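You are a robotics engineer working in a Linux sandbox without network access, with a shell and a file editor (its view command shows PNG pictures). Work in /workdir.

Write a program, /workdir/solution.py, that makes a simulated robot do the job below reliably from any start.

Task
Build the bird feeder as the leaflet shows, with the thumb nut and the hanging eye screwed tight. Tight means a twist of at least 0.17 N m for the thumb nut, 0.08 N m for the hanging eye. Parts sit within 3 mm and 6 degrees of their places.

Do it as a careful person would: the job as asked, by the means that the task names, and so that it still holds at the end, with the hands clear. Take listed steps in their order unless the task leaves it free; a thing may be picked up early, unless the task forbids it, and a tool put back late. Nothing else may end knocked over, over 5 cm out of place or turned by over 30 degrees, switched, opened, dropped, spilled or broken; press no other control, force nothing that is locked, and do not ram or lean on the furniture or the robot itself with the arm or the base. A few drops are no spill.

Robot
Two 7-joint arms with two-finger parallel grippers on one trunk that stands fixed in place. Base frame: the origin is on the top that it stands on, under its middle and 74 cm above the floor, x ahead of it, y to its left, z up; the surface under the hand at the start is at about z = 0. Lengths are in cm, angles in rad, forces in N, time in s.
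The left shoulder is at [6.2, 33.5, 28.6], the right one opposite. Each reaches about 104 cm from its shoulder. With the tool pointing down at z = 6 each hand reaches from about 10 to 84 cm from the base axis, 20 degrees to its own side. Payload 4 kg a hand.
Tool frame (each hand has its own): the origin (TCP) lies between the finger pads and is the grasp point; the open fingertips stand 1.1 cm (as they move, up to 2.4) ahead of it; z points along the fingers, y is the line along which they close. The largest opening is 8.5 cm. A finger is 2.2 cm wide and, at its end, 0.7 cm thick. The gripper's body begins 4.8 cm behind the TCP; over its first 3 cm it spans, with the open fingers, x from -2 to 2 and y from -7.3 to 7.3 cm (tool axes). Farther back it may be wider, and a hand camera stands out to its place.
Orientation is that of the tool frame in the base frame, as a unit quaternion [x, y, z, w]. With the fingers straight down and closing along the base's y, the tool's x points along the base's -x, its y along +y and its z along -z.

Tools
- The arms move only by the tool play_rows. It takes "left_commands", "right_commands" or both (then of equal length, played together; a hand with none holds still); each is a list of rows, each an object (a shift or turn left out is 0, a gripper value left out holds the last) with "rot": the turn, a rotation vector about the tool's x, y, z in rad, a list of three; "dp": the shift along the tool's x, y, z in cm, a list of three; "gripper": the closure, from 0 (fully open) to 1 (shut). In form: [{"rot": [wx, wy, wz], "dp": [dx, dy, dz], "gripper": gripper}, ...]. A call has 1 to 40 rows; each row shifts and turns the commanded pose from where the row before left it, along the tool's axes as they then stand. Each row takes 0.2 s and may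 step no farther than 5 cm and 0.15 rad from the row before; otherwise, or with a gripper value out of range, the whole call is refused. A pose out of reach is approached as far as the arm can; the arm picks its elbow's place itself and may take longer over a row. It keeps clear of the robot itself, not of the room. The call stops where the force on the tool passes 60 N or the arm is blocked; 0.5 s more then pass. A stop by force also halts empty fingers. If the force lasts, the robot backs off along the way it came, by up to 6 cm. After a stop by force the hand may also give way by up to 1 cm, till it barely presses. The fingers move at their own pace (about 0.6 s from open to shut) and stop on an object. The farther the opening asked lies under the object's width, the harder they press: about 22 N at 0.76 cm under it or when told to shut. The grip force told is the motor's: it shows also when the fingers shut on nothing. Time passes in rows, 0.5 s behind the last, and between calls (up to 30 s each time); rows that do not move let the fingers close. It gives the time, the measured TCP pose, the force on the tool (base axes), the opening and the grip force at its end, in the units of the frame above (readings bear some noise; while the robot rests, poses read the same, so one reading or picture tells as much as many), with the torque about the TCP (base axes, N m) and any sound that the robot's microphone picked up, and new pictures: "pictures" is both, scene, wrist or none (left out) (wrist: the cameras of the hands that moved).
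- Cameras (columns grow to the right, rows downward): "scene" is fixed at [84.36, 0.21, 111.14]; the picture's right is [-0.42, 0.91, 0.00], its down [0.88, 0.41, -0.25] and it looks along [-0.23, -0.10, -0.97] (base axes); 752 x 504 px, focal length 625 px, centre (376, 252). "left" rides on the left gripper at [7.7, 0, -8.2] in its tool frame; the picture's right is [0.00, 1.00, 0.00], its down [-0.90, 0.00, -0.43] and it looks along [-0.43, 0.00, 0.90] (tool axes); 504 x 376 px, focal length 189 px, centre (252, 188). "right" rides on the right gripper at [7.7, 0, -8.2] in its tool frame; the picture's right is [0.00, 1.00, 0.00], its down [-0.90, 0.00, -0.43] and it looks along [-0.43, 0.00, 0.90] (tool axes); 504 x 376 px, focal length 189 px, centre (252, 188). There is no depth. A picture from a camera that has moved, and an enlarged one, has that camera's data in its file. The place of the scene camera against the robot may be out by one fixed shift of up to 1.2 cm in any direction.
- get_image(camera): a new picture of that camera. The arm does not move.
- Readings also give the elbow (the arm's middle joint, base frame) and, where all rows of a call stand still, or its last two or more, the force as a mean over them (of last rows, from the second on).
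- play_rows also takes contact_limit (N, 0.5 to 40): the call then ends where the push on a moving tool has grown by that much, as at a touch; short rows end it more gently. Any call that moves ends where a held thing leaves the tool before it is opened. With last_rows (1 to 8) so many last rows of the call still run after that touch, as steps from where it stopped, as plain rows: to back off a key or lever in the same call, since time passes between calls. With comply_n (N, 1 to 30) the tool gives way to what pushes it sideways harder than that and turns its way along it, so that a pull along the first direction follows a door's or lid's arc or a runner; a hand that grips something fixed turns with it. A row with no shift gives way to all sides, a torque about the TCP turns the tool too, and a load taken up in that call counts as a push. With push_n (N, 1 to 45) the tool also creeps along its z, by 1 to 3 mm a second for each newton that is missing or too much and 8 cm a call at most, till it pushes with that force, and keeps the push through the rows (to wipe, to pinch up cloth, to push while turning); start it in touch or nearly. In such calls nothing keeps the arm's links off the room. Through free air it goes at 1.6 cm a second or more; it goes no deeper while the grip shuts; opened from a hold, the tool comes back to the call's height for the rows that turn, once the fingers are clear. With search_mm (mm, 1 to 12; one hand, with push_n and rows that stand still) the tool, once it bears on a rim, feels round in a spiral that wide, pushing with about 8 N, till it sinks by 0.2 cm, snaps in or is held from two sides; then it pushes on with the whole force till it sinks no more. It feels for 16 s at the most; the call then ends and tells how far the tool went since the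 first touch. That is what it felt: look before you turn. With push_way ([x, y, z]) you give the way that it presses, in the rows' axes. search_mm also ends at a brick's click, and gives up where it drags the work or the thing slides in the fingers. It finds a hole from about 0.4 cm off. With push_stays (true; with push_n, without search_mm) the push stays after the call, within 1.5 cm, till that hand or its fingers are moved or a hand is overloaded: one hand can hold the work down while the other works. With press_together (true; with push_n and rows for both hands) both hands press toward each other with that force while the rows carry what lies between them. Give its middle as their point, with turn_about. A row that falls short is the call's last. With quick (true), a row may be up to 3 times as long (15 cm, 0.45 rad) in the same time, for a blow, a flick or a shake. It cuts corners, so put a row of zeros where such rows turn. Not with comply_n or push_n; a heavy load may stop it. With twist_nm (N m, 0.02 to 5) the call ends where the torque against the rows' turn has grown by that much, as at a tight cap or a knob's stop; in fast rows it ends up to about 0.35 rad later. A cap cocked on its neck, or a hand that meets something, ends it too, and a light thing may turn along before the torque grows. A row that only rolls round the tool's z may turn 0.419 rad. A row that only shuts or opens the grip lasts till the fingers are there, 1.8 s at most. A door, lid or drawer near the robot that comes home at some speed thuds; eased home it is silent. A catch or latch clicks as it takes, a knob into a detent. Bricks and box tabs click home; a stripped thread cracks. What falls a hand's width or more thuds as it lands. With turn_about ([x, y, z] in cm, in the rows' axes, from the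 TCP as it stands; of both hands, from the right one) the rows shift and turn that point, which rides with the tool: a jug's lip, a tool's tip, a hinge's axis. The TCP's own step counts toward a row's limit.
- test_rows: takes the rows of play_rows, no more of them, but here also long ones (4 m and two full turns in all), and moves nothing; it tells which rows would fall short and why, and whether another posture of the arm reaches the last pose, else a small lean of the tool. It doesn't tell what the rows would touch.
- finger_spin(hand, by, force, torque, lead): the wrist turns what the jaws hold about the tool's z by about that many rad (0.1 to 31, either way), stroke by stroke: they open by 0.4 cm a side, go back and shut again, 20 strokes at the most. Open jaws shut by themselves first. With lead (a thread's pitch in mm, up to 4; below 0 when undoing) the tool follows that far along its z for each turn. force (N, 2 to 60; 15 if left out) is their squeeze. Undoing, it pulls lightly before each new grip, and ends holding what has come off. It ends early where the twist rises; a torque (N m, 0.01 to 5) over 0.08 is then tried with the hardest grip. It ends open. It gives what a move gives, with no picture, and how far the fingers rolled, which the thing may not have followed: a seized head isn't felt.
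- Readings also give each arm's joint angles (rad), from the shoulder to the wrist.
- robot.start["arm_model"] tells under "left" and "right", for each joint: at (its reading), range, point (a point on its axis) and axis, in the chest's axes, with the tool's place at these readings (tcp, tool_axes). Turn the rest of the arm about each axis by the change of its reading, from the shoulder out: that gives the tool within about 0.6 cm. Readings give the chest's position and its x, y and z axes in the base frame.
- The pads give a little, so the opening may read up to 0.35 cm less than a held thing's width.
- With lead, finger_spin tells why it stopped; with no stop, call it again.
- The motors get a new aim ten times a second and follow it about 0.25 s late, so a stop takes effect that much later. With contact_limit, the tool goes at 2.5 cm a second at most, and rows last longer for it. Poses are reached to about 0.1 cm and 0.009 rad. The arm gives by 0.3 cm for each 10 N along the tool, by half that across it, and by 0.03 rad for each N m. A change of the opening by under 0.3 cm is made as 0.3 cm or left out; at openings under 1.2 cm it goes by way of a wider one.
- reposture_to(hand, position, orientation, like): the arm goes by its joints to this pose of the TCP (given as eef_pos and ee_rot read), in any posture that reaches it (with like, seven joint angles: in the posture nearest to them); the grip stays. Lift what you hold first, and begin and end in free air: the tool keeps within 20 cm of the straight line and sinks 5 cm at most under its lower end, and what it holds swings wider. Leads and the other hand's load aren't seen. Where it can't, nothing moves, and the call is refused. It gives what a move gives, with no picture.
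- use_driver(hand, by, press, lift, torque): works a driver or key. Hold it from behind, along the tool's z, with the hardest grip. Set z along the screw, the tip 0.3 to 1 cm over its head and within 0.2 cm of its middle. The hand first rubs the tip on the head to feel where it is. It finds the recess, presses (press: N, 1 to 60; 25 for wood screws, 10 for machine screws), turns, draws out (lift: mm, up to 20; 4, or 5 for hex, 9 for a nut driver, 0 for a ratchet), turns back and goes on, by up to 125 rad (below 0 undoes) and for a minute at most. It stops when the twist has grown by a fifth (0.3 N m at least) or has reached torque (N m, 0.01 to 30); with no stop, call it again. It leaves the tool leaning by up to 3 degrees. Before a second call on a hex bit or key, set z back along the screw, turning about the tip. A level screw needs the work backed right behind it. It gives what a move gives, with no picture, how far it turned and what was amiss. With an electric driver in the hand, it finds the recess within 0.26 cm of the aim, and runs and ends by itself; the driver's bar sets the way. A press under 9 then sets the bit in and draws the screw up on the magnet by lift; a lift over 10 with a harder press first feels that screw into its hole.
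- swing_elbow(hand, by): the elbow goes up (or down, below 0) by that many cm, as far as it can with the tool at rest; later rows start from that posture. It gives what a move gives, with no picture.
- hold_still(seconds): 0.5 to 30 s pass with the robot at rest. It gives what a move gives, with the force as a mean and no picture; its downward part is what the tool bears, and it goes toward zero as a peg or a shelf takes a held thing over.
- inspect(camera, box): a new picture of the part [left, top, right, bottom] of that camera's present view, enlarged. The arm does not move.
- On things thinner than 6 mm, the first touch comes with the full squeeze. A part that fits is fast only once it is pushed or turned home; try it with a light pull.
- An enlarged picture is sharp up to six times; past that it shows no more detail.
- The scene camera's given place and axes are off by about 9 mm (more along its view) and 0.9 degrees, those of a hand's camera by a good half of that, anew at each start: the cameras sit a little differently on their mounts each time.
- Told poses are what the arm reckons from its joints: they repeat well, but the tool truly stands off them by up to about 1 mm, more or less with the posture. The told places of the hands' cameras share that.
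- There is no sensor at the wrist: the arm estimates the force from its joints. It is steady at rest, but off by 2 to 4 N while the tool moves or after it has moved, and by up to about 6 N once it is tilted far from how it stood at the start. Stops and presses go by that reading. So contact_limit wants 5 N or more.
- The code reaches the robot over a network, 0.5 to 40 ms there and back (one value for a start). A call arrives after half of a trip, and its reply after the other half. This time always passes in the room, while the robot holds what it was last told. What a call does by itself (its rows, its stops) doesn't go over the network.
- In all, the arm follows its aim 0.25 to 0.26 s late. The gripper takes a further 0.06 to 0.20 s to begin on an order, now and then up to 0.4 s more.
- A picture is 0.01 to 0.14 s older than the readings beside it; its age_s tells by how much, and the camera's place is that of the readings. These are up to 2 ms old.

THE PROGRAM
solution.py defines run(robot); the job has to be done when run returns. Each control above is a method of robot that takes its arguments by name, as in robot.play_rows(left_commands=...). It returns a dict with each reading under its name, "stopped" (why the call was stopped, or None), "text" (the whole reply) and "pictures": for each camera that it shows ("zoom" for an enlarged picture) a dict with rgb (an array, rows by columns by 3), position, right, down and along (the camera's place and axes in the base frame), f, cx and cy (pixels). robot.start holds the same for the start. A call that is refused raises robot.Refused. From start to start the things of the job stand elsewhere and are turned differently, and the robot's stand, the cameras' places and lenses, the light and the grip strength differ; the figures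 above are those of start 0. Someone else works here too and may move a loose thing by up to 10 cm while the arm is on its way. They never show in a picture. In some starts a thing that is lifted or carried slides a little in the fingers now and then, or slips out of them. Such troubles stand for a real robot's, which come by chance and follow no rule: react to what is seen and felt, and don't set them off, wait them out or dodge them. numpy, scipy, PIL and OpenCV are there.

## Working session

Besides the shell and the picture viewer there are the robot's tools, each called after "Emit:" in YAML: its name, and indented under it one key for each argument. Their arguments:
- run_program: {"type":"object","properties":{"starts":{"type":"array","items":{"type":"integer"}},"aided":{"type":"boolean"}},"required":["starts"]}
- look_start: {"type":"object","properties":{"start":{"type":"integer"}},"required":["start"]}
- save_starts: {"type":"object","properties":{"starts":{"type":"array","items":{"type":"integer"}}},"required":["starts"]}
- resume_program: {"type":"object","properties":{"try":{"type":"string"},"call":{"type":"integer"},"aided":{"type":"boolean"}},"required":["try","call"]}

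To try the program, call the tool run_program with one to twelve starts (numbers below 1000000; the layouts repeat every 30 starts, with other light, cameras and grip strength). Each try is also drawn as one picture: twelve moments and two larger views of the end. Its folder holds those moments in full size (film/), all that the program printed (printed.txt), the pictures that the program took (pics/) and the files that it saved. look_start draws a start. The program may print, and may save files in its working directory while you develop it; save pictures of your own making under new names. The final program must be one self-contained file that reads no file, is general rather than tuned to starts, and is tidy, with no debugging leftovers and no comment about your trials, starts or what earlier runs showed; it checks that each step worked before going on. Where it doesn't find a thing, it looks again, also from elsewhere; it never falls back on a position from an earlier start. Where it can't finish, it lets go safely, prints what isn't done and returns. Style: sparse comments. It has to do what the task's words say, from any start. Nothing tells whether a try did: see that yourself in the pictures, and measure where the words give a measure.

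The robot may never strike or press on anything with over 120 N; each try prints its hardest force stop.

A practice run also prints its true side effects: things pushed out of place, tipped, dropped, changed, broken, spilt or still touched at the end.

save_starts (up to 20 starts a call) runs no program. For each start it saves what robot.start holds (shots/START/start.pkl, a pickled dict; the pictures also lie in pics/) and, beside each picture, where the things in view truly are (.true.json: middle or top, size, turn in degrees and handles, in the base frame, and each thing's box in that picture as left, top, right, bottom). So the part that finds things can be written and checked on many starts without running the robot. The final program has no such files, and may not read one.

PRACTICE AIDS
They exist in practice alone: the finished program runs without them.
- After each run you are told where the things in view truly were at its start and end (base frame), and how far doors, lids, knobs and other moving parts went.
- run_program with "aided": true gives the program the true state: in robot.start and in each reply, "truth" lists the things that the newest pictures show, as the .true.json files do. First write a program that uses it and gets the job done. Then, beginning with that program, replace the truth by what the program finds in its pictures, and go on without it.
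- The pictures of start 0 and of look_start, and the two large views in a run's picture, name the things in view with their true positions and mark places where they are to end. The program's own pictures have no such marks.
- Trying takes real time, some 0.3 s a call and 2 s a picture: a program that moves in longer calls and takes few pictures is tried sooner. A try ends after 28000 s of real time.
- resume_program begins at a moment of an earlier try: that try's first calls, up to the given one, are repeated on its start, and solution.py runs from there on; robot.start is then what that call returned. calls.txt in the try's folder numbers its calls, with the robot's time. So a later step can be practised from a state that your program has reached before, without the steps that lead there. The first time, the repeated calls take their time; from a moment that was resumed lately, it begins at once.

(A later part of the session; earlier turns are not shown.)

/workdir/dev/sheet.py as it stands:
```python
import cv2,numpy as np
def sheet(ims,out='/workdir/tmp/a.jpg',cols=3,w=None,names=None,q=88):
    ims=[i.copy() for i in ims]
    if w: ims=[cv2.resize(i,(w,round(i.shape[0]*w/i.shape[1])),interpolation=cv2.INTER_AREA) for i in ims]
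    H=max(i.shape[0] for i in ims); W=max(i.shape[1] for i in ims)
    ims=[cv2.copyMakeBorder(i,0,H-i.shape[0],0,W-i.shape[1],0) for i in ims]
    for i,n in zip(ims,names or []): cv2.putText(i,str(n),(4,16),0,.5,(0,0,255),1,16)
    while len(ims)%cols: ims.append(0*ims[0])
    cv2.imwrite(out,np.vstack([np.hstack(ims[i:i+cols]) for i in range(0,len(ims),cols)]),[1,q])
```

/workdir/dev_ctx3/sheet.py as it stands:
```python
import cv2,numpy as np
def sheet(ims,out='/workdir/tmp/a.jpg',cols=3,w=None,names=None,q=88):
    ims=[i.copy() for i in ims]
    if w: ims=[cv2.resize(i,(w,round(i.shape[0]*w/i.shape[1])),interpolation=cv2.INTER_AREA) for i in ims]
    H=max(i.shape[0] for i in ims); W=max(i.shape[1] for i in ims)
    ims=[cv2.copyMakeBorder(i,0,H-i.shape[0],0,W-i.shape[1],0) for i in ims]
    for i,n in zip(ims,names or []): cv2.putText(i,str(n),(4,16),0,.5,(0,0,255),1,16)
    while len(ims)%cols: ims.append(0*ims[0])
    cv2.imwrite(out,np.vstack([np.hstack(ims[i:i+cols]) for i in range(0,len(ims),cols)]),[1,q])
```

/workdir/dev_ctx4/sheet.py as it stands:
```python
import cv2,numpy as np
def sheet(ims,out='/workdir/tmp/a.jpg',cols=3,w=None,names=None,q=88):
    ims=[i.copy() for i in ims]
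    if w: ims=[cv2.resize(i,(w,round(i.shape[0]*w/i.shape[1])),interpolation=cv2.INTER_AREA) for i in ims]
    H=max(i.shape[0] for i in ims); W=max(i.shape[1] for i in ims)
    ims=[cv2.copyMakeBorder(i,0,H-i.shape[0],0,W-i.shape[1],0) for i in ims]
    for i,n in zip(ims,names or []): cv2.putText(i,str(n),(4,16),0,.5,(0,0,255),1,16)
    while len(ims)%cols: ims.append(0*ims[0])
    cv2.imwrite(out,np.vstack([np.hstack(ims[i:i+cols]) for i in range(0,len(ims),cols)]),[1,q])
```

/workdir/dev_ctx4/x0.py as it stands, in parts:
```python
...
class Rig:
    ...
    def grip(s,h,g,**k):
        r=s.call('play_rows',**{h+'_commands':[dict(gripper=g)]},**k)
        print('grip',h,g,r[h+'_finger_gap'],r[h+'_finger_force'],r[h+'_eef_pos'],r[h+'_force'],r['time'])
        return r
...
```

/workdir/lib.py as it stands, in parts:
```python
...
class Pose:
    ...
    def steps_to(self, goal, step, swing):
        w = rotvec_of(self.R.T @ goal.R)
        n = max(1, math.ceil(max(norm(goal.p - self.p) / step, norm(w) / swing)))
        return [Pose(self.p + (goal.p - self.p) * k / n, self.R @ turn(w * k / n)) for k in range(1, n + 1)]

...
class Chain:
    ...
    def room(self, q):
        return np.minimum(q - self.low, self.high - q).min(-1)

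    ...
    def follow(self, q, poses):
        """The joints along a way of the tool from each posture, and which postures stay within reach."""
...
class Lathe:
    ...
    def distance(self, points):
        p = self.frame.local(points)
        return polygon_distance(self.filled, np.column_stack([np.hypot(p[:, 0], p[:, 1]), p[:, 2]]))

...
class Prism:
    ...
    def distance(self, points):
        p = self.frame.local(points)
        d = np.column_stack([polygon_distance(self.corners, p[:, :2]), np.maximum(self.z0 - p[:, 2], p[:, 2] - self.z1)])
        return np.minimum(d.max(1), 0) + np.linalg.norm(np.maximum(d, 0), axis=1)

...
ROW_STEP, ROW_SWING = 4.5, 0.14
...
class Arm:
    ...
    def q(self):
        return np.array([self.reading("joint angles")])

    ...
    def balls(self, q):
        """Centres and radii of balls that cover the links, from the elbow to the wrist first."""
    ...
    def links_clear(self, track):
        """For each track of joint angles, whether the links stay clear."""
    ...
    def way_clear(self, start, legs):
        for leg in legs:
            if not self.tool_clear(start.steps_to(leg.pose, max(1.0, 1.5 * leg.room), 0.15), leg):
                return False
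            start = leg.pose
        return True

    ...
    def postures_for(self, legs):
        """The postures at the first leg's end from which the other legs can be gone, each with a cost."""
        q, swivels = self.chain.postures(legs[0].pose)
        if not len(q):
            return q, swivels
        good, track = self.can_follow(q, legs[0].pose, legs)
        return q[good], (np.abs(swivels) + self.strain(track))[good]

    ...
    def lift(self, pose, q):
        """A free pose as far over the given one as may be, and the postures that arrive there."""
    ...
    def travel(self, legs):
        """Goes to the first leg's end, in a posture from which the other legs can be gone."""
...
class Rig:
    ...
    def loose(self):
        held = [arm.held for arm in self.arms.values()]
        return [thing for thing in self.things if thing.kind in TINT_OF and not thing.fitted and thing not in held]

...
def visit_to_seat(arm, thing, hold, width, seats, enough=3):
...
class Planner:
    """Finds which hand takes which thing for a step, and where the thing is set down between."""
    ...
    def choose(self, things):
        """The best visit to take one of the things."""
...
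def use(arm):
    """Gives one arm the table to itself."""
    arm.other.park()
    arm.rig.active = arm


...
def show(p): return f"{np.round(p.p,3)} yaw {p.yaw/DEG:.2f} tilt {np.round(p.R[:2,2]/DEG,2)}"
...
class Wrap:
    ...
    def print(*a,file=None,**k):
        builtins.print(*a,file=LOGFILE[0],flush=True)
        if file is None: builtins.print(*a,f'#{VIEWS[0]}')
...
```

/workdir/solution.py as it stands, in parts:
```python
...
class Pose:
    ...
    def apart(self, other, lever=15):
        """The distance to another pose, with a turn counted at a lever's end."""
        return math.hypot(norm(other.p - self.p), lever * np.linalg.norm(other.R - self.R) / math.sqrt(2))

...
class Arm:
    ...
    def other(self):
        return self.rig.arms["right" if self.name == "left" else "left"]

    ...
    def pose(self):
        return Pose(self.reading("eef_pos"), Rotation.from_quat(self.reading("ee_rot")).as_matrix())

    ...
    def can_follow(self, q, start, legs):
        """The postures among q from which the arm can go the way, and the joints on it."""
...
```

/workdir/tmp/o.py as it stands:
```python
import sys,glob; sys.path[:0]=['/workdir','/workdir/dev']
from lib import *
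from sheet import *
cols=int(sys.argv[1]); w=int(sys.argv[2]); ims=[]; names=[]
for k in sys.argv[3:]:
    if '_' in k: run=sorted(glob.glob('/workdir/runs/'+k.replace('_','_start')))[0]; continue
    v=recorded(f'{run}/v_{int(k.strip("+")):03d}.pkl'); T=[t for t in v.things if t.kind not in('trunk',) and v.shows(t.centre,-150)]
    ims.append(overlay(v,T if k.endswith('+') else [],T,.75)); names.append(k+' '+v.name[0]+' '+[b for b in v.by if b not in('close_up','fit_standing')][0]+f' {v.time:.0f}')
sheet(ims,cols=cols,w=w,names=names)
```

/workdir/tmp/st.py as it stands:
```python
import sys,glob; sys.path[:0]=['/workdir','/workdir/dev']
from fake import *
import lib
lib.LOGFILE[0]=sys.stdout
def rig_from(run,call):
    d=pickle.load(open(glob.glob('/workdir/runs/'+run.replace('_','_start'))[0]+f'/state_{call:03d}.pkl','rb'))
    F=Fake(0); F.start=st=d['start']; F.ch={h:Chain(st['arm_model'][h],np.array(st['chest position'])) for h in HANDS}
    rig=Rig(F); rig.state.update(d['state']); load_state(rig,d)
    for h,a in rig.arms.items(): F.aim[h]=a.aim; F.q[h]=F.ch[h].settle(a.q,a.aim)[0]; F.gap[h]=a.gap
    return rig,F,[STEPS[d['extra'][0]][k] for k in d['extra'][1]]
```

Emit:
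run_program:
  starts: [0,2,4,5,8,10]

```text
start 0: the program ran to its end; ended at 275 s after 237 calls; force stops 0; side effects: none; picture: runs/031_start0/film.png
truly, at the start (base frame, cm): feeder base middle [47.5, -17.2, 11.3], turned -43.0 degrees; perch middle [85.2, -30.1, 2.3], turned -78.0 degrees; perch middle [68.1, 5.2, 2.3], turned -7.0 degrees; perch middle [67.9, -30.4, 2.3], turned 50.0 degrees; perch middle [73.5, -0.9, 2.3], turned 155.0 degrees; seed cone middle [35.8, 0.7, 1.4], turned 155.0 degrees; port ring middle [66.7, -5.0, 1.6], turned -46.0 degrees; seed tube middle [33.3, 25.3, 2.8], turned 78.0 degrees; seed tube middle [54.8, 14.9, 2.8], turned 122.0 degrees; feeder roof middle [80.5, -39.8, 2.3], turned -142.0 degrees; thumb nut middle [47.5, 9.7, 0.8], turned -28.0 degrees; hanging eye middle [57.3, -36.9, 0.8], turned -123.0 degrees; leaflet middle [38.5, -49.9, 13.3], turned 129.0 degrees; perch holder middle [64.3, -20.5, 1.1], turned 135.0 degrees
truly, at the end (base frame, cm): feeder base middle [47.5, -17.2, 11.3], turned -43.0 degrees; perch middle [47.7, -23.4, 3.1], turned 2.0 degrees; perch middle [47.2, -11.0, 3.1], turned 2.0 degrees; perch middle [41.2, -17.5, 3.1], turned 92.0 degrees; perch middle [59.6, -8.2, 0.5], turned -125.0 degrees; seed cone middle [35.8, 0.7, 1.4], turned 155.0 degrees; port ring middle [66.7, -5.0, 1.6], turned -46.0 degrees; seed tube middle [33.3, 25.3, 2.8], turned 78.0 degrees; port ring middle [14.7, 11.9, 1.6], turned -95.0 degrees; seed tube middle [54.8, 14.9, 2.8], turned 122.0 degrees; feeder roof middle [80.5, -39.8, 2.3], turned -142.0 degrees; thumb nut middle [47.5, 9.7, 0.8], turned -28.0 degrees; hanging eye middle [57.3, -36.9, 0.8], turned -123.0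 degrees; leaflet middle [38.5, -49.9, 13.3], turned 129.0 degrees
Setback: the right arm fell short by 0.3 cm (stopped in row 18 (right hand): the held thing left the tool; the commanded pose is now the measured one). #80
Setback: the perch slipped out of the fingers. #80
Setback: no way to take the perch is free. #95
Setback: the perch is not where it was. #101
Setback: no way to take the perch is free. #103
Setback: no way to take the perch is free. #104
Setback: no way to take the perch is free. #105
Setback: no way to take the perch is free. #107
Setback: no way to take the perch is free. #109
Setback: no way to take the perch is free. #111
Setback: no way to take the perch is free. #113
Setback: no way to take the perch is free. #115
Setback: no way to take the perch is free. #117
Setback: no way to take the perch is free. #118
Setback: no way to take the perch is free. #120
Setback: no way to take the perch is free. #121
Stopped: no way to take the perch is free. Not done: perch, cone, ring, tube, ring, tube, roof, nut, eye #121

start 2: the program ran to its end; ended at 641 s after 525 calls; force stops 0; side effects: none; picture: runs/031_start2/film.png
truly, at the start (base frame, cm): feeder base middle [52.8, 0.0, 11.3], turned -67.0 degrees; perch middle [41.6, -16.1, 2.3], turned 158.0 degrees; perch middle [52.5, -23.4, 2.3], turned 119.0 degrees; perch middle [45.5, -22.7, 2.3], turned -43.0 degrees; perch middle [80.4, -31.7, 2.3], turned 26.0 degrees; seed cone middle [27.1, -1.0, 1.4], turned 58.0 degrees; port ring middle [45.3, 13.9, 1.6], turned -49.0 degrees; seed tube middle [37.7, 21.0, 2.8], turned -168.0 degrees; port ring middle [23.2, 20.2, 1.6], turned 113.0 degrees; seed tube middle [28.3, 8.3, 2.8], turned 144.0 degrees; feeder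 roof middle [90.0, -24.9, 2.3], turned -143.0 degrees; thumb nut middle [48.0, 20.3, 0.8], turned 46.0 degrees; hanging eye middle [71.2, -4.2, 0.8], turned 45.0 degrees; leaflet middle [39.4, -47.3, 13.3], turned 116.0 degrees; perch holder middle [64.3, -20.5, 1.1], turned 135.0 degrees
truly, at the end (base frame, cm): feeder base middle [52.8, 0.0, 11.3], turned -67.0 degrees; perch middle [58.6, -2.4, 3.1], turned 67.0 degrees; perch middle [47.0, 2.3, 3.1], turned -113.0 degrees; perch middle [50.5, -5.8, 3.1], turned 158.0 degrees; perch middle [55.1, 5.7, 3.1], turned -23.0 degrees; seed cone middle [52.7, -0.1, 2.9], turned 104.0 degrees; port ring middle [52.9, -0.1, 9.7], turned 108.0 degrees; seed tube middle [52.9, 0.0, 6.1], turned 109.0 degrees; port ring middle [52.8, 0.1, 2.4], turned 23.0 degrees; seed tube middle [53.0, 0.0, 13.4], turned 76.0 degrees; feeder roof middle [90.0, -24.9, 2.3], turned -143.0 degrees; thumb nut middle [48.0, 20.3, 0.8], turned 46.0 degrees; hanging eye middle [71.2, -4.2, 0.8], turned 45.0 degrees; leaflet middle [39.4, -47.3, 13.3], turned 116.0 degrees
Setback: no free way to the place. #47
Setback: the cone slipped out of the fingers. #117
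Setback: the ring stands otherwise than planned. #137
Setback: the ring is not where it was. #142
Setback: the ring stands otherwise than planned. #149
Setback: the ring stands otherwise than planned. #166
Setback: no way to take the roof is free. #222
Setback: no way to take the roof is free. #224
Setback: no way to take the roof is free. #226
Setback: no way to take the roof is free. #228
Setback: no way to take the roof is free. #230
Setback: no way to take the roof is free. #232
Setback: no way to take the roof is free. #234
Setback: no way to take the roof is free. #236
Setback: no way to take the roof is free. #238
Setback: no way to take the roof is free. #240
Stopped: no way to take the roof is free. Not done: roof, nut, eye #240

start 4: the program ran to its end; ended at 938 s after 683 calls; force stops 0; side effects: none; picture: runs/031_start4/film.png
truly, at the start (base frame, cm): feeder base middle [47.0, 20.4, 11.3], turned 0.0 degrees; perch middle [60.5, 8.8, 2.3], turned 15.0 degrees; perch middle [70.8, -5.2, 2.3], turned -152.0 degrees; perch middle [69.2, 0.4, 2.3], turned -132.0 degrees; perch middle [69.9, 10.9, 2.3], turned -33.0 degrees; seed cone middle [49.6, 33.9, 1.4], turned 41.0 degrees; port ring middle [64.3, 30.2, 1.6], turned 156.0 degrees; seed tube middle [25.8, 46.0, 2.8], turned 110.0 degrees; port ring middle [64.9, 43.8, 1.6], turned -40.0 degrees; seed tube middle [26.3, 32.6, 2.8], turned 143.0 degrees; feeder roof middle [55.1, -17.9, 2.3], turned 13.0 degrees; thumb nut middle [65.0, 21.7, 0.8], turned 154.0 degrees; hanging eye middle [69.5, -13.5, 0.8], turned 90.0 degrees
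truly, at the end (base frame, cm): feeder base middle [47.1, 20.5, 11.3], turned -1.0 degrees; perch middle [42.8, 25.0, 3.1], turned 44.0 degrees; perch middle [51.6, 24.8, 3.1], turned 134.0 degrees; perch middle [51.4, 15.9, 3.1], turned 44.0 degrees; perch middle [42.6, 16.2, 3.1], turned -46.0 degrees; seed cone middle [47.0, 20.5, 2.9], turned 36.0 degrees; port ring middle [47.1, 20.4, 9.7], turned 178.0 degrees; seed tube middle [47.1, 20.5, 13.3], turned 169.0 degrees; port ring middle [47.1, 20.5, 2.4], turned -93.0 degrees; seed tube middle [47.1, 20.5, 6.0], turned -157.0 degrees; feeder roof middle [47.0, 20.5, 17.7], turned 11.0 degrees; thumb nut middle [47.1, 20.5, 20.7], turned -120.0 degrees; hanging eye middle [47.1, 20.5, 23.8], turned 14.0 degrees
Setback: the ring stands otherwise than planned. #116
Setback: the ring stands otherwise than planned. #146
Setback: the base is not where it was. #194
The feeder is built. #249

start 5: the program ran to its end; ended at 1237 s after 941 calls; force stops 0; side effects: none; picture: runs/031_start5/film.png
truly, at the start (base frame, cm): feeder base middle [47.1, -8.9, 11.3], turned -162.0 degrees; perch middle [63.6, -2.6, 2.3], turned -101.0 degrees; perch middle [75.7, -13.3, 2.3], turned 130.0 degrees; perch middle [59.2, 9.4, 2.3], turned 160.0 degrees; perch middle [86.8, -15.8, 2.3], turned -162.0 degrees; seed cone middle [18.7, -11.3, 1.4], turned 142.0 degrees; port ring middle [36.4, 5.0, 1.6], turned 70.0 degrees; seed tube middle [52.7, 17.1, 2.8], turned 117.0 degrees; port ring middle [35.7, 21.4, 1.6], turned -146.0 degrees; seed tube middle [19.1, 11.1, 2.8], turned 99.0 degrees; feeder roof middle [66.0, -39.3, 2.3], turned 158.0 degrees; thumb nut middle [28.3, -12.8, 0.8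], turned -165.0 degrees; hanging eye middle [81.5, -36.0, 0.8], turned 130.0 degrees; perch holder middle [64.3, -20.5, 1.1], turned 135.0 degrees; leaflet middle [42.6, -50.1, 13.3], turned 137.0 degrees
truly, at the end (base frame, cm): feeder base middle [47.1, -9.7, 11.3], turned -171.0 degrees; perch middle [50.8, -4.7, 3.1], turned 144.0 degrees; perch middle [52.2, -13.3, 3.1], turned -126.0 degrees; perch middle [42.1, -6.0, 3.1], turned -126.0 degrees; perch middle [43.4, -14.7, 3.1], turned -36.0 degrees; seed cone middle [47.1, -9.7, 2.9], turned -149.0 degrees; port ring middle [47.0, -9.7, 9.7], turned -170.0 degrees; seed tube middle [47.1, -9.7, 6.0], turned 111.0 degrees; port ring middle [47.2, -9.8, 2.4], turned -172.0 degrees; seed tube middle [47.1, -9.7, 13.3], turned 32.0 degrees; feeder roof middle [47.2, -9.8, 17.7], turned 152.0 degrees; thumb nut middle [47.1, -9.7, 20.7], turned 146.0 degrees; hanging eye middle [81.5, -36.0, 0.8], turned 130.0 degrees; leaflet middle [42.6, -50.1, 13.3], turned 137.0 degrees
Setback: the ring stands otherwise than planned. #134
Setback: no free way to the place. #164
Setback: the ring stands otherwise than planned. #168
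Setback: the nut does not sit in its place. #221
Setback: the nut is not where it was. #226
Setback: no way to take the nut is free. #243
Setback: not found: nut. #278
Setback: no way to take the nut is free. #291
Setback: not found: holder, nut. #327
Setback: no way to take the nut is free. #341
Setback: not found: holder, nut. #382
Setback: not found: nut. #415
Setback: not found: holder, nut. #455
Stopped: not found: holder, nut. Not done: nut, eye #455

start 8: the program ran to its end; ended at 1130 s after 879 calls; force stops 0; side effects: none; picture: runs/031_start8/film.png
truly, at the start (base frame, cm): feeder base middle [56.0, -9.4, 11.3], turned 172.0 degrees; perch middle [41.2, -1.4, 2.3], turned 94.0 degrees; perch middle [67.4, -9.1, 2.3], turned -95.0 degrees; perch middle [37.1, -2.7, 2.3], turned -108.0 degrees; perch middle [42.2, -25.2, 2.3], turned 157.0 degrees; seed cone middle [58.8, -23.5, 1.4], turned -11.0 degrees; port ring middle [50.0, -23.9, 1.6], turned -19.0 degrees; seed tube middle [72.9, -0.2, 2.8], turned 139.0 degrees; port ring middle [92.8, -22.1, 1.6], turned 162.0 degrees; seed tube middle [69.9, -30.5, 2.8], turned 164.0 degrees; feeder roof middle [23.3, -9.9, 2.3], turned -112.0 degrees; thumb nut middle [66.6, -22.8, 0.8], turned 114.0 degrees; hanging eye middle [35.2, -31.4, 0.8], turned -47.0 degrees; leaflet middle [40.6, 15.7, 13.3], turned -8.0 degrees; perch holder middle [35.0, -16.0, 1.1], turned 0.0 degrees
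truly, at the end (base frame, cm): feeder base middle [56.0, -9.4, 11.3], turned 165.0 degrees; perch middle [50.6, -12.5, 3.1], turned -61.0 degrees; perch middle [61.4, -6.3, 3.1], turned -60.0 degrees; perch middle [59.1, -14.8, 3.1], turned -151.0 degrees; port ring middle [56.0, -9.4, 2.4], turned -101.0 degrees; feeder roof middle [56.0, -9.4, 17.7], turned 7.0 degrees; thumb nut middle [56.0, -9.4, 20.7], turned 111.0 degrees; hanging eye middle [56.0, -9.4, 23.8], turned 30.0 degrees
Setback: the ring stands otherwise than planned. #148
Setback: the ring stands otherwise than planned. #181
Setback: the ring is not where it was. #187
Setback: the ring stands otherwise than planned. #198
The feeder is built. #346

start 10: the program ran to its end; ended at 1344 s after 991 calls; force stops 3, the hardest at 84 N; side effects: feeder eye is still touched; picture: runs/031_start10/film.png
truly, at the start (base frame, cm): feeder base middle [46.8, -12.1, 11.3], turned -176.0 degrees; perch middle [68.4, 0.1, 2.3], turned -99.0 degrees; perch middle [84.1, -11.6, 2.3], turned -98.0 degrees; perch middle [57.5, 10.8, 2.3], turned 112.0 degrees; perch middle [53.5, -29.6, 2.3], turned -43.0 degrees; seed cone middle [41.3, 22.5, 1.4], turned -72.0 degrees; port ring middle [45.0, 11.3, 1.6], turned -62.0 degrees; seed tube middle [30.6, 22.6, 2.8], turned 29.0 degrees; port ring middle [56.7, 1.8, 1.6], turned -50.0 degrees; seed tube middle [29.7, 5.8, 2.8], turned 172.0 degrees; feeder roof middle [74.0, -36.1, 2.3], turned -128.0 degrees; thumb nut middle [22.9, 0.5, 0.8], turned 64.0 degrees; hanging eye middle [77.5, -18.2, 0.8], turned 58.0 degrees; leaflet middle [39.4, -42.6, 13.3], turned 140.0 degrees; perch holder middle [64.3, -20.5, 1.1], turned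 135.0 degrees
truly, at the end (base frame, cm): feeder base middle [22.5, 65.0, 27.4], turned 92.0 degrees; perch middle [27.2, 60.5, 19.4], turned 47.0 degrees; perch middle [26.8, 69.4, 19.2], turned 137.0 degrees; perch middle [18.3, 60.3, 19.3], turned 137.0 degrees; seed cone middle [22.6, 64.8, 19.0], turned -177.0 degrees; port ring middle [22.6, 64.7, 18.5], turned -180.0 degrees; port ring middle [22.5, 65.0, 25.8], turned -178.0 degrees; seed tube middle [22.5, 64.9, 22.2], turned 29.0 degrees; feeder roof middle [22.4, 65.1, 33.8], turned 160.0 degrees; thumb nut middle [22.5, 65.2, 36.8], turned -78.0 degrees; hanging eye middle [22.4, 65.3, 39.9], turned -92.0 degrees; leaflet middle [39.4, -42.6, 13.3], turned 140.0 degrees
Setback: the ring stands otherwise than planned. #117
Setback: no free way to the place. #135
Setback: the ring stands otherwise than planned. #143
Setback: the eye does not sit in its place. #272
Setback: the base is not where it was. #284
Setback: not found: base. #293
Setback: not found: base. #301
Setback: not found: base. #309
Setback: not found: base. #317
Setback: not found: base. #325
Setback: not found: base. #333
Setback: not found: base. #341
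Setback: not found: base. #350
Stopped: not found: base. Not done: eye #350
Setback: the left arm fell short by 18.0 cm (stopped in row 5 (left hand): the force on the tool passed its limit at 77 N (the readings are from after the stop); the commanded pose is now the measured one). #350
Setback: the left arm fell short by 18.2 cm (stopped in row 4 (left hand): the force on the tool passed its limit at 84 N (the readings are from after the stop); the commanded pose is now the measured one). #350
Setback: the left arm fell short by 17.7 cm (stopped in row 4 (left hand): the force on the tool passed its limit at 74 N (the readings are from after the stop); the commanded pose is now the measured one). #350
```

```bash
cd /workdir; cat tmp/sum.txt | cut -c1-150; grep -h after runs/031*/log.txt | awk '{print $2}' | tr '\n' ' '; echo; grep -B22 -A3 'nut does not sit' runs/031_start5/log.txt | cut -c1-140; grep -B32 -A6 'eye does not sit' runs/031_start10/log.txt | cut -c1-140 | grep -v ' on '
```

```text
0 pe:r> pe:r> pe:r> pe:r> co:r> ri:r> tu:r*> ri:r> tu:r> ro:r> nu:r> ey:r_r^*r*> sim 277 cpu 21
1 pe:r*> pe:r*> pe:r> pe:r>* co:r> ri:r>* tu:r*> ri:r> tu:r*> ro:r> nu:r> ey:r_r*^*r*> sim 492 cpu 21
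2 pe:r*> pe:r> pe:r> pe:r>* co:r*> ri:r*>* tu:r> ri:r> tu:r> ro:r^r> nu:r> ey:r_r^*r*> sim 442 cpu 34
3 pe:r> pe:r> pe:r> pe:r> co:r> ri:r> tu:r> ri:r>* tu:r> ro:r> nu:r>* ey:r_*r^[no free way to the place eye [34.  9. 10.]] sim 290 cpu 29
4 pe:l> pe:l> pe:l> pe:l> co:l> ri:l*> tu:l> ri:l> tu:l> ro:l> nu:l> ey:l_l^l>* sim 275 cpu 34
5 pe:r> pe:r> pe:r> pe:r^r> co:r> ri:r*> tu:r> ri:r> tu:r> ro:r> nu:l>* ey:r_r^*r*> sim 503 cpu 39
6 pe:l> pe:l>* pe:r> pe:r> co:r> ri:r>* tu:r*> ri:r> tu:r> ro:r> nu:r>* ey:r*^*r*> sim 447 cpu 77
7 pe:r*> pe:r> pe:r> pe:r^l> co:l*> ri:l> tu:l> ri:l> tu:l> ro:r> nu:r>* ey:l^*l>* sim 431 cpu 77
8 pe:r> pe:r> pe:r> pe:r*^r>* co:r*> ri:r*>* tu:r> ri:r> tu:r> ro:r> nu:r> ey:r_l^*r>* sim 511 cpu 61
9 pe:r> pe:r> pe:l> pe:r>* co:r*> ri:r>* tu:r*> ri:r> tu:r> ro:r> nu:r*^*r>* ey:r[no free way to the place eye [61. -8. 10.]] sim 485 cpu 63
10 pe:r> pe:r> pe:r> pe:r*> co:r> ri:r*> tu:r*> ri:r> tu:r> ro:r> nu:r> ey:r_l^*l> sim 299 cpu 43
11 pe:r> pe:r> pe:r> pe:r>* co:r> ri:r> tu:r> ri:r*>* tu:r> ro:r> nu:r>* ey:r*^[no free way to the place eye [22.  4. 10.]] sim 344 cpu 69
12 pe:l> pe:l>* pe:r> pe:r^r> co:r> ri:r*> tu:r> ri:r> tu:r> ro:r> nu:r> ey:r_r^*r*> sim 352 cpu 36
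13 pe:r> pe:r> pe:r> pe:r> co:r> ri:r> tu:r> ri:r*> tu:r> ro:r>* nu:r> ey:r_l^*l*> sim 365 cpu 35
14 pe:r>* pe:r> pe:r> pe:r>* co:r> ri:r*> tu:r> ri:r> tu:r> ro:r> nu:l>* ey:l*^*l*>* sim 469 cpu 34
15 pe:r> pe:r> pe:r*>* pe:l>* co:l> ri:l> tu:l> ri:l> tu:l> ro:r> nu:r> ey:r*^*r*> sim 409 cpu 37
16 pe:r> pe:r*> pe:l>* pe:l> co:l> ri:l> tu:l> ri:r*> tu:r> ro:l> nu:r[no free way to the place nut [15. 34. 10.]] sim 246 cpu 64
17 pe:r*> pe:r>* pe:r> pe:l*> co:l> ri:l> tu:l*> ri:l> tu:l> ro:r> nu:r*>* ey:r*_r_r_r_r_LOOP sim 459 cpu 36
18 pe:r> pe:r>* pe:l> pe:l> co:l> ri:l> tu:l> ri:l> tu:l> ro:l> nu:l> ey:l*^l> sim 257 cpu 19
19 pe:r*> pe:r>* pe:r*>* pe:r> co:r*>* ri:r*>* tu:r> ri:r> tu:r> ro:r> nu:r> ey:r^*r*> sim 547 cpu 26
20 pe:r> pe:r*> pe:r> pe:l> co:l> ri:l> tu:l*> ri:l> tu:l> ro:r> nu:r>* ey:r_*r*^*r>* sim 499 cpu 28
21 pe:r> pe:r> pe:r> pe:l[no free way to the place perch [ 18. -30.  12.]] sim 52 cpu 40
22 pe:l*> pe:l*> pe:l> pe:r>* co:r> ri:r>* tu:r> ri:r> tu:r> ro:r> nu:r> ey:r*^*r> sim 433 cpu 25
23 pe:r> pe:r> pe:r> pe:r_l^*l>* co:l*> ri:l> tu:l> ri:l> tu:l> ro:r> nu:r> ey:l*^l> sim 370 cpu 26
24 pe:r> pe:r> pe:r> pe:r> co:r> ri:r> tu:r> ri:r> tu:r> ro:r> nu:r> ey:r*^*r>* sim 363 cpu 19
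25 pe:l> pe:l> pe:l> pe:r> co:r*> ri:r> tu:r> ri:r> tu:r*> ro:l> nu:r*^*l>* ey:l*_l^*l>* sim 507 cpu 38
26 pe:l>* pe:l>* pe:l> pe:l*>* co:l*> ri:l> tu:l*> ri:l*> tu:l> ro:l> nu:l> ey:l^l> sim 366 cpu 17
27 pe:r> pe:r> pe:r> pe:l> co:l> ri:l>* tu:l> ri:l> tu:l> ro:r> nu:r> ey:r*^*r*> sim 331 cpu 17
28 pe:r> pe:r> pe:r> pe:l> co:l> ri:l> tu:l> ri:l> tu:l> ro:r>* nu:r> ey:r_r^*r*> sim 337 cpu 29
29 pe:l> pe:l> pe:l> pe:FAIL[48. 39.  4.] co:r*>* ri:r*>* tu:r*>* ri:r> tu:r> ro:l> nu:l^l>* ey:l^l>* sim 540 cpu 28
0.93 0.87 0.94 0.88 0.91 0.73 0.74 0.96 0.72 0.89 0.69 0.85 0.8 0.45 0.94 stopped the stopped the stopped the 0.93 0.89 0.7 0.92 0.98 0.69 0.82 0.66 0.83 0.92 0.87 0.92 0.94 0.91 0.7 0.84 0.72 0.88 0.83 0.43 0.91 0.95 0.92 0.91 0.91 0.95 0.69 0.9 0.77 0.85 0.97 0.15 0.95 0.97 0.84 0.97 0.95 0.71 0.86 0.76 0.84 0.87 0.42 0.96 
   hop 0.01 0.07 678.9 #215
   hop 0.01 0.12 681.8 #215
   base 0.59 [-0.019  0.082  0.038] 0.0 #217
   hold 0.83 [-0.01 -0.   -0.  ] [0. 0. 0.] 2.32 #218
   base 0.66 [-0.008  0.067  0.03 ] -0.0 #219
   lower [ 0.1   0.13 -0.19] [1.2 0.5 2.1] #219
   hold 0.81 [ 0.01 -0.    0.01] [0.  0.1 0. ] 2.32 #220
   lower [0.12 0.16 0.31] [0.  1.  1.1] #220
   stroke 0 True 3.14 [0.24 0.44 0.03] 2.32 F[-0.5 -8.   2.7] M[ 0.3   0.   -0.07] #220
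   stroke 1 True 3.14 [ 0.32  0.54 -0.14] 2.32 F[-2.3 -4.3  0.9] M[ 0.2   0.01 -0.09] #220
   stroke 2 True 3.14 [ 0.35  0.57 -0.08] 2.32 F[-4.7 -1.6  1.2] M[ 0.24 -0.3  -0.06] #220
   stroke 3 True 3.14 [ 0.35  0.6  -0.1 ] 2.32 F[-3.  -1.8  0.6] M[ 0.35  0.01 -0.06] #220
   stroke 4 True 3.14 [ 0.38  0.62 -0.14] 2.32 F[-0.9  0.1  0.5] M[ 0.48 -0.14 -0.12] #220
   stroke 5 True 3.14 [ 0.38  0.6  -0.12] 2.32 F[-3.   1.5  0.1] M[ 0.2  -0.24  0.02] #220
   stroke 6 True 3.14 [ 0.45  0.69 -0.11] 2.32 F[0.  0.6 1.6] M[ 0.5  -0.08  0.04] #220
   stroke 7 True 3.14 [ 0.46  0.71 -0.11] 2.32 F[-1.2  3.6  0.7] M[ 0.3  -0.05 -0.03] #220
   stroke 8 True 3.14 [ 0.46  0.69 -0.06] 2.32 F[-0.5  3.5  0.9] M[ 0.34 -0.12 -0.1 ] #220
   stroke 9 True 3.14 [ 0.54  0.74 -0.11] 2.32 F[2.3 2.2 0.8] M[0.34 0.1  0.01] #220
   stroke 10 True 3.14 [ 0.65  0.75 -0.05] 2.32 F[2.5 2.7 1.3] M[ 0.31 -0.14  0.06] #220
   stroke 11 True 3.14 [0.6  0.32 0.01] 2.32 F[ 4.9 -3.5  0.9] M[ 0.14 -0.31 -0.05] #220
   stopped: the twist at the wrist rose to the torque asked for #220
   after 0.15 [-0.1   0.14 -0.03] 1.5 t 818.3 #221
Setback: the nut does not sit in its place.
   -- call 574 t 819.7 #221
   TAKE nut left [47. -9. 21.] 819.7 #222
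   loose nut 0.13 [-0.23  0.53  0.  ] #226
   hold 0.92 [-0.01  0.02 -0.02] [-0.1 -0.  -0. ] 2.75 #256
   -- call 675 t 879.0 #257
   TAKE eye left [48. 12.  1.] 879.0 #258
   loose eye 0.87 [-0.02  0.07 -0.05] #261
   loose eye 0.8 [-0.03 -0.02 -0.05] #262
   closed 0.57 0.8 [-0.   -0.08  0.04] #263
   hold 0.93 [0.04 0.   0.02] [-0.   0.3  0. ] 0.57 #264
   -- call 689 t 891.5 #264
   base 0.56 [0.249 0.199 0.009] 0.0 #266
   hold 0.93 [-0.03 -0.03 -0.  ] [ 0.1  0.1 -0. ] 0.57 #267
   base 0.49 [0.27  0.263 0.018] -0.0 #268
   lower [0.1  0.06 0.33] [-1.   2.6  5.4] #268
   hold 0.96 [-0.03  0.   -0.01] [-0.  -0.2  0. ] 0.57 #269
   lower [0.01 0.11 0.31] [-1.   0.7  1. ] #269
   hold 0.94 [ 0.02  0.   -0.  ] [0.  0.2 0. ] 0.57 #270
   lower [-0.08  0.01 -0.02] [-2.9  2.1  0.8] #270
   hold 0.93 [ 0.02 -0.01  0.01] [ 0.   0.1 -0. ] 0.57 #271
   stroke 0 True 3.14 [ 0.31 -0.08  0.17] 0.57 F[-4.4  2.5  2.8] M[-0.14 -0.21  0.07] #271
   stroke 1 True 3.14 [ 0.36 -0.08  0.01] 0.57 F[-7.3  3.2 -0.1] M[-0.15 -0.14  0.13] #271
   stroke 2 True 3.14 [ 0.3  -0.08  0.01] 0.57 F[-5.2  2.8  0.3] M[-0.02  0.2   0.09] #271
   stroke 3 True 3.14 [ 0.39 -0.05  0.01] 0.57 F[-5.7  2.8  0. ] M[0.04 0.1  0.17] #271
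   stroke 4 True 3.14 [ 0.41 -0.11 -0.07] 0.57 F[-3.3  5.1  0.1] M[-0.03 -0.08 -0.01] #271
   stroke 5 True 3.14 [ 0.4  -0.11 -0.03] 0.57 F[-4.2  3.3  0.8] M[ 0.23 -0.09  0.16] #271
   stroke 6 True 3.14 [ 0.38 -0.03 -0.04] 0.57 F[-5.1  5.5  0.6] M[-0.17  0.    0.07] #271
   stroke 7 True 3.14 [ 0.82  0.04 -0.09] 0.57 F[1.1 3.6 1.4] M[ 0.25 -0.15  0.08] #271
   stopped: stopped in row 3 (left hand): the torque grew by the amount asked; the commanded pose is now the measured one #271
   stroke 8 False 0.25 [ 0.12 -0.13 -0.04] 0.57 F[-2.7  0.6 -0.5] M[0.   0.13 0.01] #271
   after 0.94 [ 0.37 -0.3  -0.24] 0.1 t 994.3 #272
Setback: the eye does not sit in its place.
   -- call 751 t 995.4 #272
   TAKE eye left [ 47. -12.  22.] 995.4 #274
   loose eye 0.93 [ 0.01 -0.02  0.06] #279
   loose eye 0.9 [-0.01  0.02  0.08] #280
   closed 0.57 0.86 [-0.02  0.   -0.04] #281
   hold 0.88 [-0.02 -0.   -0.01] [ 0.  -0.1 -0. ] 0.57 #282
```

```bash
cd /workdir; python3 tmp/o.py 4 400 031_5 220+ 221 221+ 226+ 031_10 268+ 271+ 272+ 280+
```

```text
(no output)
```

View /workdir/tmp/a.jpg

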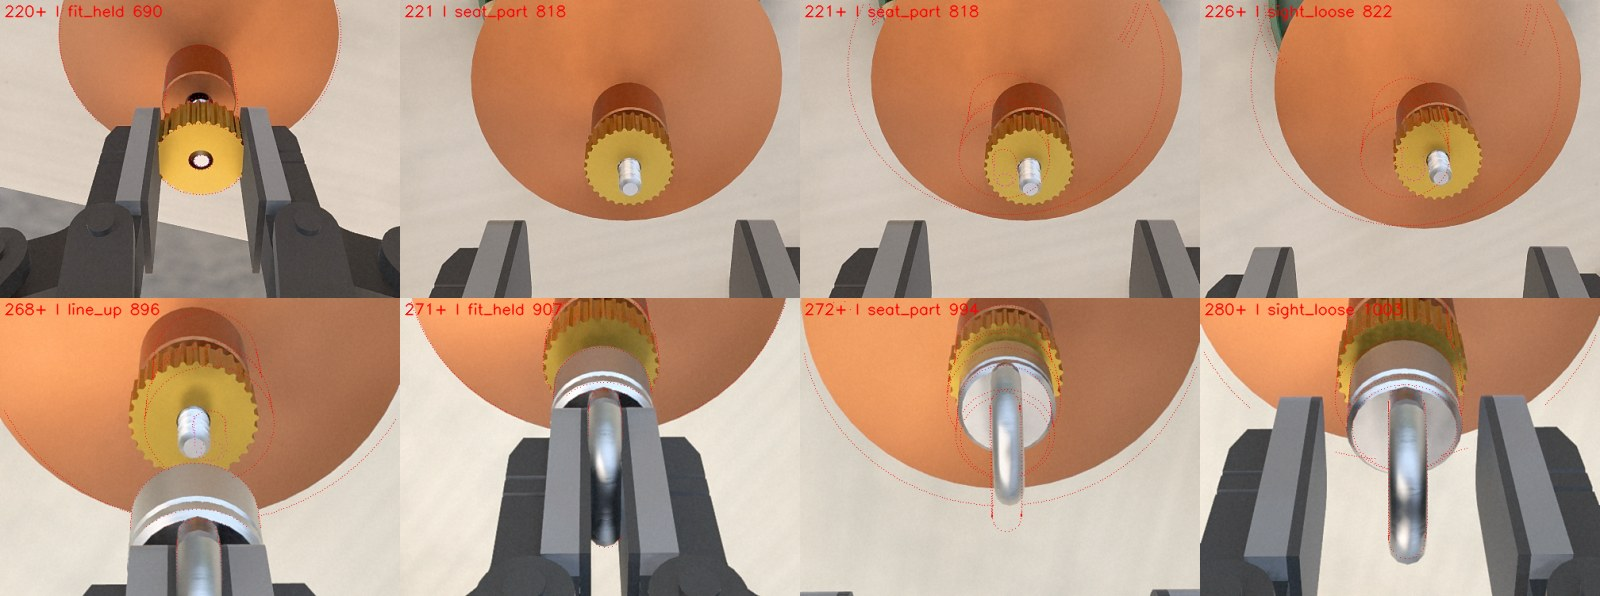

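```bash
cd /workdir/runs; grep -h -i -e thud -e crack -e click 031*/log.txt | sort | uniq -c; p(){ echo "== $1"; grep -v -e confirm -e spots -e 'hop 0.0' $1/log.txt | grep -B$3 -A$4 -m1 "$2" | cut -c1-200; }; p 031_start2 'no free' 5 2;  p 031_start5 'no free' 5 1; p 031_start10 'no free' 4 1; p 031_start4 'base is not' 3 2; p 031_start2 'ring is not' 3 4; p 031_start8 'ring is not' 3 4;  p 031_start2 'cone slipped' 5 6; p 031_start0 'perch slipped' 7 8
```

```text
      1    heard: thud #117
== 031_start2
   scene 0.9 [-0.   -0.25 -1.08] #19
   leaflet 0.9 #20
   cal right base 5 0.53 [-0.66  0.42  0.47] [52.829  0.046 -0.   ] yaw 22.61 tilt [0. 0.] 113.3 #46
   -- call 86 t 113.3 #46
   TAKE perch right [ 80. -32.   4.] 113.3 #47
Setback: no free way to the place.
   -- call 95 t 126.9 #47
   TAKE perch right [ 53. -23.   4.] 126.9 #48
== 031_start5
   lower [0.02 0.02 0.01] [-0.1 -0.7  2.9] #161
   hold 0.85 [-0.01 -0.   -0.02] [ 0.  0. -0.] 4.84 #162
   after 0.9 [ 0.04 -0.09  0.03] 0.1 t 489.0 #163
   -- call 373 t 489.0 #163
   TAKE ring right [36.  5.  2.] 489.0 #164
Setback: no free way to the place.
   -- call 376 t 492.8 #164
== 031_start10
   port 0.1 1.0 #133
   closed 5.89 0.61 [-0.03  0.24  0.01] #134
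   hold 0.54 [ 0.01 -0.01 -0.  ] [ 0.   0.1 -0. ] 5.89 #135
   -- call 307 t 370.1 #135
Setback: no free way to the place.
   -- call 313 t 382.8 #135
== 031_start4
   hold 0.8 [-0.1   0.04  0.15] [-0.   1.1 -0. ] 2.47 #192
   -- call 441 t 535.5 #192
   base 0.33 [ 0.009 -0.117 -0.023] -0.1 #194
Setback: the base is not where it was.
   -- call 445 t 538.0 #194
   hop 0.25 0.11 598.2 #206
== 031_start2
   loose ring 0.7 [-0.13 -0.05 -0.03] #141
   port -1.5 1.31 #141
   loose ring 0.41 [-0.04  0.05 -0.01] #142
Setback: the ring is not where it was.
   -- call 317 t 394.4 #142
   TAKE ring left [23. 20.  2.] 400.0 #146
   loose ring 0.71 [-0.02  0.15 -0.04] #149
   port 23.6 1.15 #149
== 031_start8
   loose ring 0.74 [ 0.02  0.03 -0.1 ] #186
   port -0.7 1.33 #186
   loose ring 0.12 [0.07 0.01 0.02] #187
Setback: the ring is not where it was.
   -- call 404 t 492.1 #187
   TAKE ring right [ 44. -26.   2.] 502.8 #195
   loose ring 0.75 [-0.04 -0.05 -0.08] #198
   port -25.5 1.17 #198
== 031_start2
   closed 1.68 0.79 [-0.05 -0.   -0.  ] #116
   hold 0.75 [ 0.02 -0.    0.02] [0.  0.1 0. ] 1.68 #117
   -- call 261 t 322.2 #117
   stopped: stopped in row 5 (left hand): the held thing left the tool; the commanded pose is now the measured one #117
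   heard: thud #117
Setback: the cone slipped out of the fingers.
   -- call 263 t 324.2 #117
   TAKE cone left [30. -4.  1.] 332.1 #120
   loose cone 0.98 [ 0.11  0.04 -0.05] #123
   loose cone 0.8 [-0.02 -0.   -0.  ] #124
   closed 1.68 0.76 [-0.01  0.03 -0.  ] #125
   hold 0.77 [ 0.01 -0.01 -0.02] [ 0.1  0.  -0.1] 1.68 #126
== 031_start0
   loose perch 0.93 [ 0.02  0.02 -0.09] #78
   closed 4.99 0.73 [-0.   -0.09  0.11] #79
   hold 0.79 [-0.03  0.01 -0.  ] [-0.  -0.4  0. ] 4.99 #80
   -- call 169 t 202.3 #80
   stopped: stopped in row 18 (right hand): the held thing left the tool; the commanded pose is now the measured one #80
Setback: the right arm fell short by 0.3 cm (stopped in row 18 (right hand): the held thing left the tool; the commanded pose is now the measured one).
   -- call 171 t 206.3 #80
Setback: the perch slipped out of the fingers.
   -- call 173 t 208.1 #80
   TAKE perch right [ 68. -30.   4.] 208.1 #82
   loose perch 0.86 [-0.06 -0.08 -0.09] #85
   loose perch 0.7 [ 0.02 -0.01 -0.09] #86
   closed 4.96 0.7 [ 0.02 -0.04  0.08] #87
   hold 0.81 [-0.05 -0.01  0.03] [ 0.  -0.6 -0. ] 4.96 #88
   -- call 188 t 225.2 #88
   base 0.83 [ 0.049 -0.055 -0.046] 0.0 #90
```

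```bash
cd /workdir; python3 tmp/o.py 4 400 031_2 142+ 031_8 187+ 031_4 193+ 194+; cat > /tmp/a.py <<'E'
import sys; sys.path.insert(0,'/workdir/tmp')
from st import *
import lib
for run,c in(('031_2',86),('031_5',373),('031_10',307)):
    rig,F,seats=rig_from(run,c); t0=time.time(); a=rig.active
    v=visit_to_seat(a,a.held,a.hold,a.grip.width,seats) if a.held else Planner(rig,seats).choose([t for t in rig.loose() if t.kind==seats[0].kind])
    use(v.arm); print(run,v.arm.name,v.arm.q.round(2),show(v.legs[0].pose),v.arm.postures_for(v.legs)[0].round(2)[:2])
    try: v.arm.travel(v.legs); print('ok',time.time()-t0)
    except Failed as e: print(e,time.time()-t0)
E
python3 /tmp/a.py | grep -v hop; sed -n '/call 86 /,/call 95 /p' runs/031_start2/log.txt;  sed -n '/call 373 /,/call 376 /p' runs/031_start5/log.txt; sed -n '/call 307 /,/call 313 /p' runs/031_start10/log.txt
```

```text
031_2 right [[ 0.46  0.63 -0.8   1.35  0.98  1.43  1.37]] [ 80.13  -31.255  11.751] yaw 115.86 tilt [ 13.24 -27.32] [[ 0.44  1.2   0.75  0.68 -0.16  1.2   1.89]
 [ 0.51  1.28  1.11  0.69 -0.53  1.25  2.02]]
ok 1.897883415222168
031_5 right [[ 0.04  0.76  0.09  1.71 -0.86  1.15 -0.67]] [36.92   4.894 10.994] yaw 0.00 tilt [-33.68   0.  ] [[ 0.66  0.98  0.    1.12 -0.37  1.56 -0.55]
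 [ 0.47  1.02 -0.41  1.11 -0.08  1.51 -0.76]]
ok 7.204989433288574
031_10 right [[ 0.74  0.97  0.47  1.24 -0.85  1.53 -0.61]] [ 46.699 -11.628  33.268] yaw 94.09 tilt [  2.35 -33.7 ] [[0.79 0.63 0.   1.08 0.48 1.85 0.89]
 [1.04 0.65 0.51 1.1  0.25 1.77 1.09]]
ok 0.32315993309020996
   -- call 86 t 113.3 #46
   TAKE perch right [ 80. -32.   4.] 113.3 #47
   hop 0.01 0.06 120.3 #47
   hop 0.01 0.02 122.0 #47
   hop 0.02 0.07 123.7 #47
   hop 0.06 0.05 125.4 #47
   hop 0.06 0.06 126.2 #47
   hop 0.06 0.06 126.9 #47
Setback: no free way to the place.
   -- call 95 t 126.9 #47
   -- call 373 t 489.0 #163
   TAKE ring right [36.  5.  2.] 489.0 #164
Setback: no free way to the place.
   -- call 376 t 492.8 #164
   -- call 307 t 370.1 #135
   hop 0.07 0.03 377.6 #135
   hop 0.07 0.07 381.3 #135
   hop 0.07 0.02 382.0 #135
   hop 0.07 0.03 382.8 #135
Setback: no free way to the place.
   -- call 313 t 382.8 #135
```

View /workdir/tmp/a.jpg

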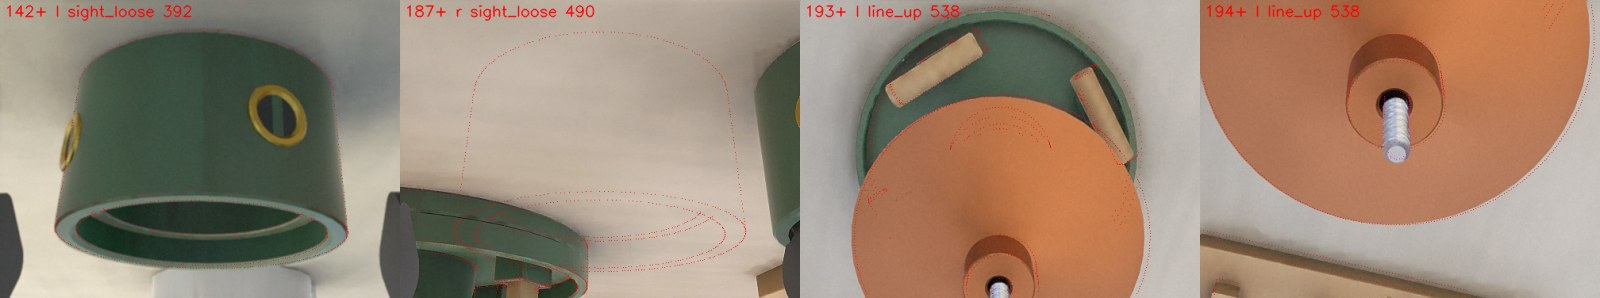

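```bash
cd /workdir; cat > /tmp/a.py <<'E'
import sys; sys.path.insert(0,'/workdir/tmp')
from st import *
import lib
def why(a,q,start,legs):
    poses=[]
    for leg in legs: poses+=start.steps_to(leg.pose,ROW_STEP,ROW_SWING); start=leg.pose
    track,good=a.chain.follow(q,poses); print('  follow',good,'room',a.chain.room(track[0]).min().round(2),'q4',track[0,:,3].min().round(2),'links',a.links_clear(track))
    c,r=a.balls(track[0]); print('  elbow z',c[:,0,2].min().round(1),'floor',(c[:,:13,2]-r[:13]).min().round(1),[(t.kind,(t.distance(c[:,:13].reshape(-1,3),14)-np.tile(r[:13],len(c))).min().round(1)) for t in a.rig.things if (t.distance(c[:,:13].reshape(-1,3),14)-np.tile(r[:13],len(c))).min()<4])
for run,c,c2 in(('031_2',86,95),('031_5',373,376),('031_10',307,313)):
    rig,F,seats=rig_from(run,c); t0=time.time(); a=rig.active
    v=visit_to_seat(a,a.held,a.hold,a.grip.width,seats) if a.held else Planner(rig,seats).choose([t for t in rig.loose() if t.kind==seats[0].kind])
    rig,F,seats=rig_from(run,c2); a=rig.arms[v.arm.name]; legs=v.legs
    print(run,a.q.round(2),show(a.pose),a.way_clear(a.pose,[a.leg(legs[0].pose,.3)]))
    why(a,a.q,a.pose,legs)
    P=a.postures_for(legs)[0]; print(len(P)); why(a,P[:1],legs[0].pose,legs); print(show(a.lift(legs[0].pose,P)[0]))
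E
python3 /tmp/a.py
```

```text
031_2 [[0.53 0.7  0.78 0.82 0.02 1.5  2.06]] [ 68.03 -34.26  39.99] yaw 115.73 tilt [ 13.28 -27.33] True
  follow [ True] room 0.62 q4 0.68 links [ True]
  elbow z 40.2 floor 17.9 [('leaflet', 2.4)]
8
  follow [ True] room 0.65 q4 0.68 links [ True]
  elbow z 39.8 floor 17.9 [('leaflet', 2.4)]
[ 68.116 -34.217  40.   ] yaw 115.86 tilt [ 13.24 -27.32]
031_5 [[ 0.06  0.42  0.12  1.29 -0.75  1.7  -1.2 ]] [ 48.29 -13.56  39.99] yaw -71.80 tilt [-11.17  37.19] True
  follow [ True] room 0.36 q4 1.12 links [ True]
  elbow z 48.1 floor 16.3 []
16
  follow [ True] room 0.48 q4 1.12 links [ True]
  elbow z 48.3 floor 16.3 []
[36.92   4.894 31.   ] yaw 0.00 tilt [-33.68   0.  ]
031_10 [[0.98 0.64 0.45 0.89 0.31 1.97 1.15]] [ 46.7  -11.63  40.03] yaw 93.86 tilt [  2.21 -33.71] True
  follow [ True] room 0.17 q4 1.0 links [ True]
  elbow z 51.7 floor 16.8 []
10
  follow [ True] room 0.2 q4 1.08 links [ True]
  elbow z 52.7 floor 16.8 []
[ 46.699 -11.628  40.   ] yaw 94.09 tilt [  2.35 -33.7 ]
```

```bash
cd /workdir; cat >> /tmp/a.py <<'E'
    above=a.lift(legs[0].pose,P)[0]; way=[a.leg(above,.2),a.leg(legs[0].pose,.3)]
    g,tr=a.can_follow(a.q,a.pose,way); print('   >>',g,a.way_clear(a.pose,way),a.pose.apart(above), a.can_follow(tr[:,-1],legs[0].pose,legs)[0],a.other.pose.p.round())
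    try: a.travel(legs); print('ok')
    except Failed as e: print(e)
E
python3 /tmp/a.py | grep -e '>>' -e ok -e 'no ' -e hop; sed -n 86,96p runs/031_start2/calls.txt | tr '\n' ';'; grep -n 'def travel' -A26 solution.py | tail -12
```

```text
   >> [ True] True 0.10158475612471105 [ True] [22. 65. 42.]
ok
   >> [False] True 29.442634534089592 [ True] [22. 65. 42.]
ok
   >> [False] True 0.06872063660733867 [ True] [22. 65. 42.]
ok
86 113.4 s inspect;87 114.1 s get_image;88 117.1 s test_rows;89 118.4 s play_rows;90 120.3 s reposture_to;91 122.0 s reposture_to;92 123.7 s reposture_to;93 125.4 s reposture_to;94 126.2 s reposture_to;95 126.9 s reposture_to;96 126.9 s get_image;744-            self.go([raised], strict=False)
745-        for _ in range(3):
746-            order = np.argsort(costs[good] + np.abs(postures - self.q) @ LEVERS / 300 + self.rig.random.uniform(0, 0.3, len(postures)))
747-            if all(self.hop(q) for q in self.route(postures[order[:3]])) and self.pose.apart(above) < 3:
748-                if self.try_way([self.leg(above, 0.2), self.leg(goal, 0.3)], legs):
749-                    return
750-        raise Blocked("no free way to the place")
751-
752-    def rows(self, poses, step=ROW_STEP, swing=ROW_SWING):
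753-        """Rows go on from the commanded pose, which is kept in aim."""
754-        if self.aim.apart(self.pose, 25) > 0.6:
755-            self.aim = self.pose
```

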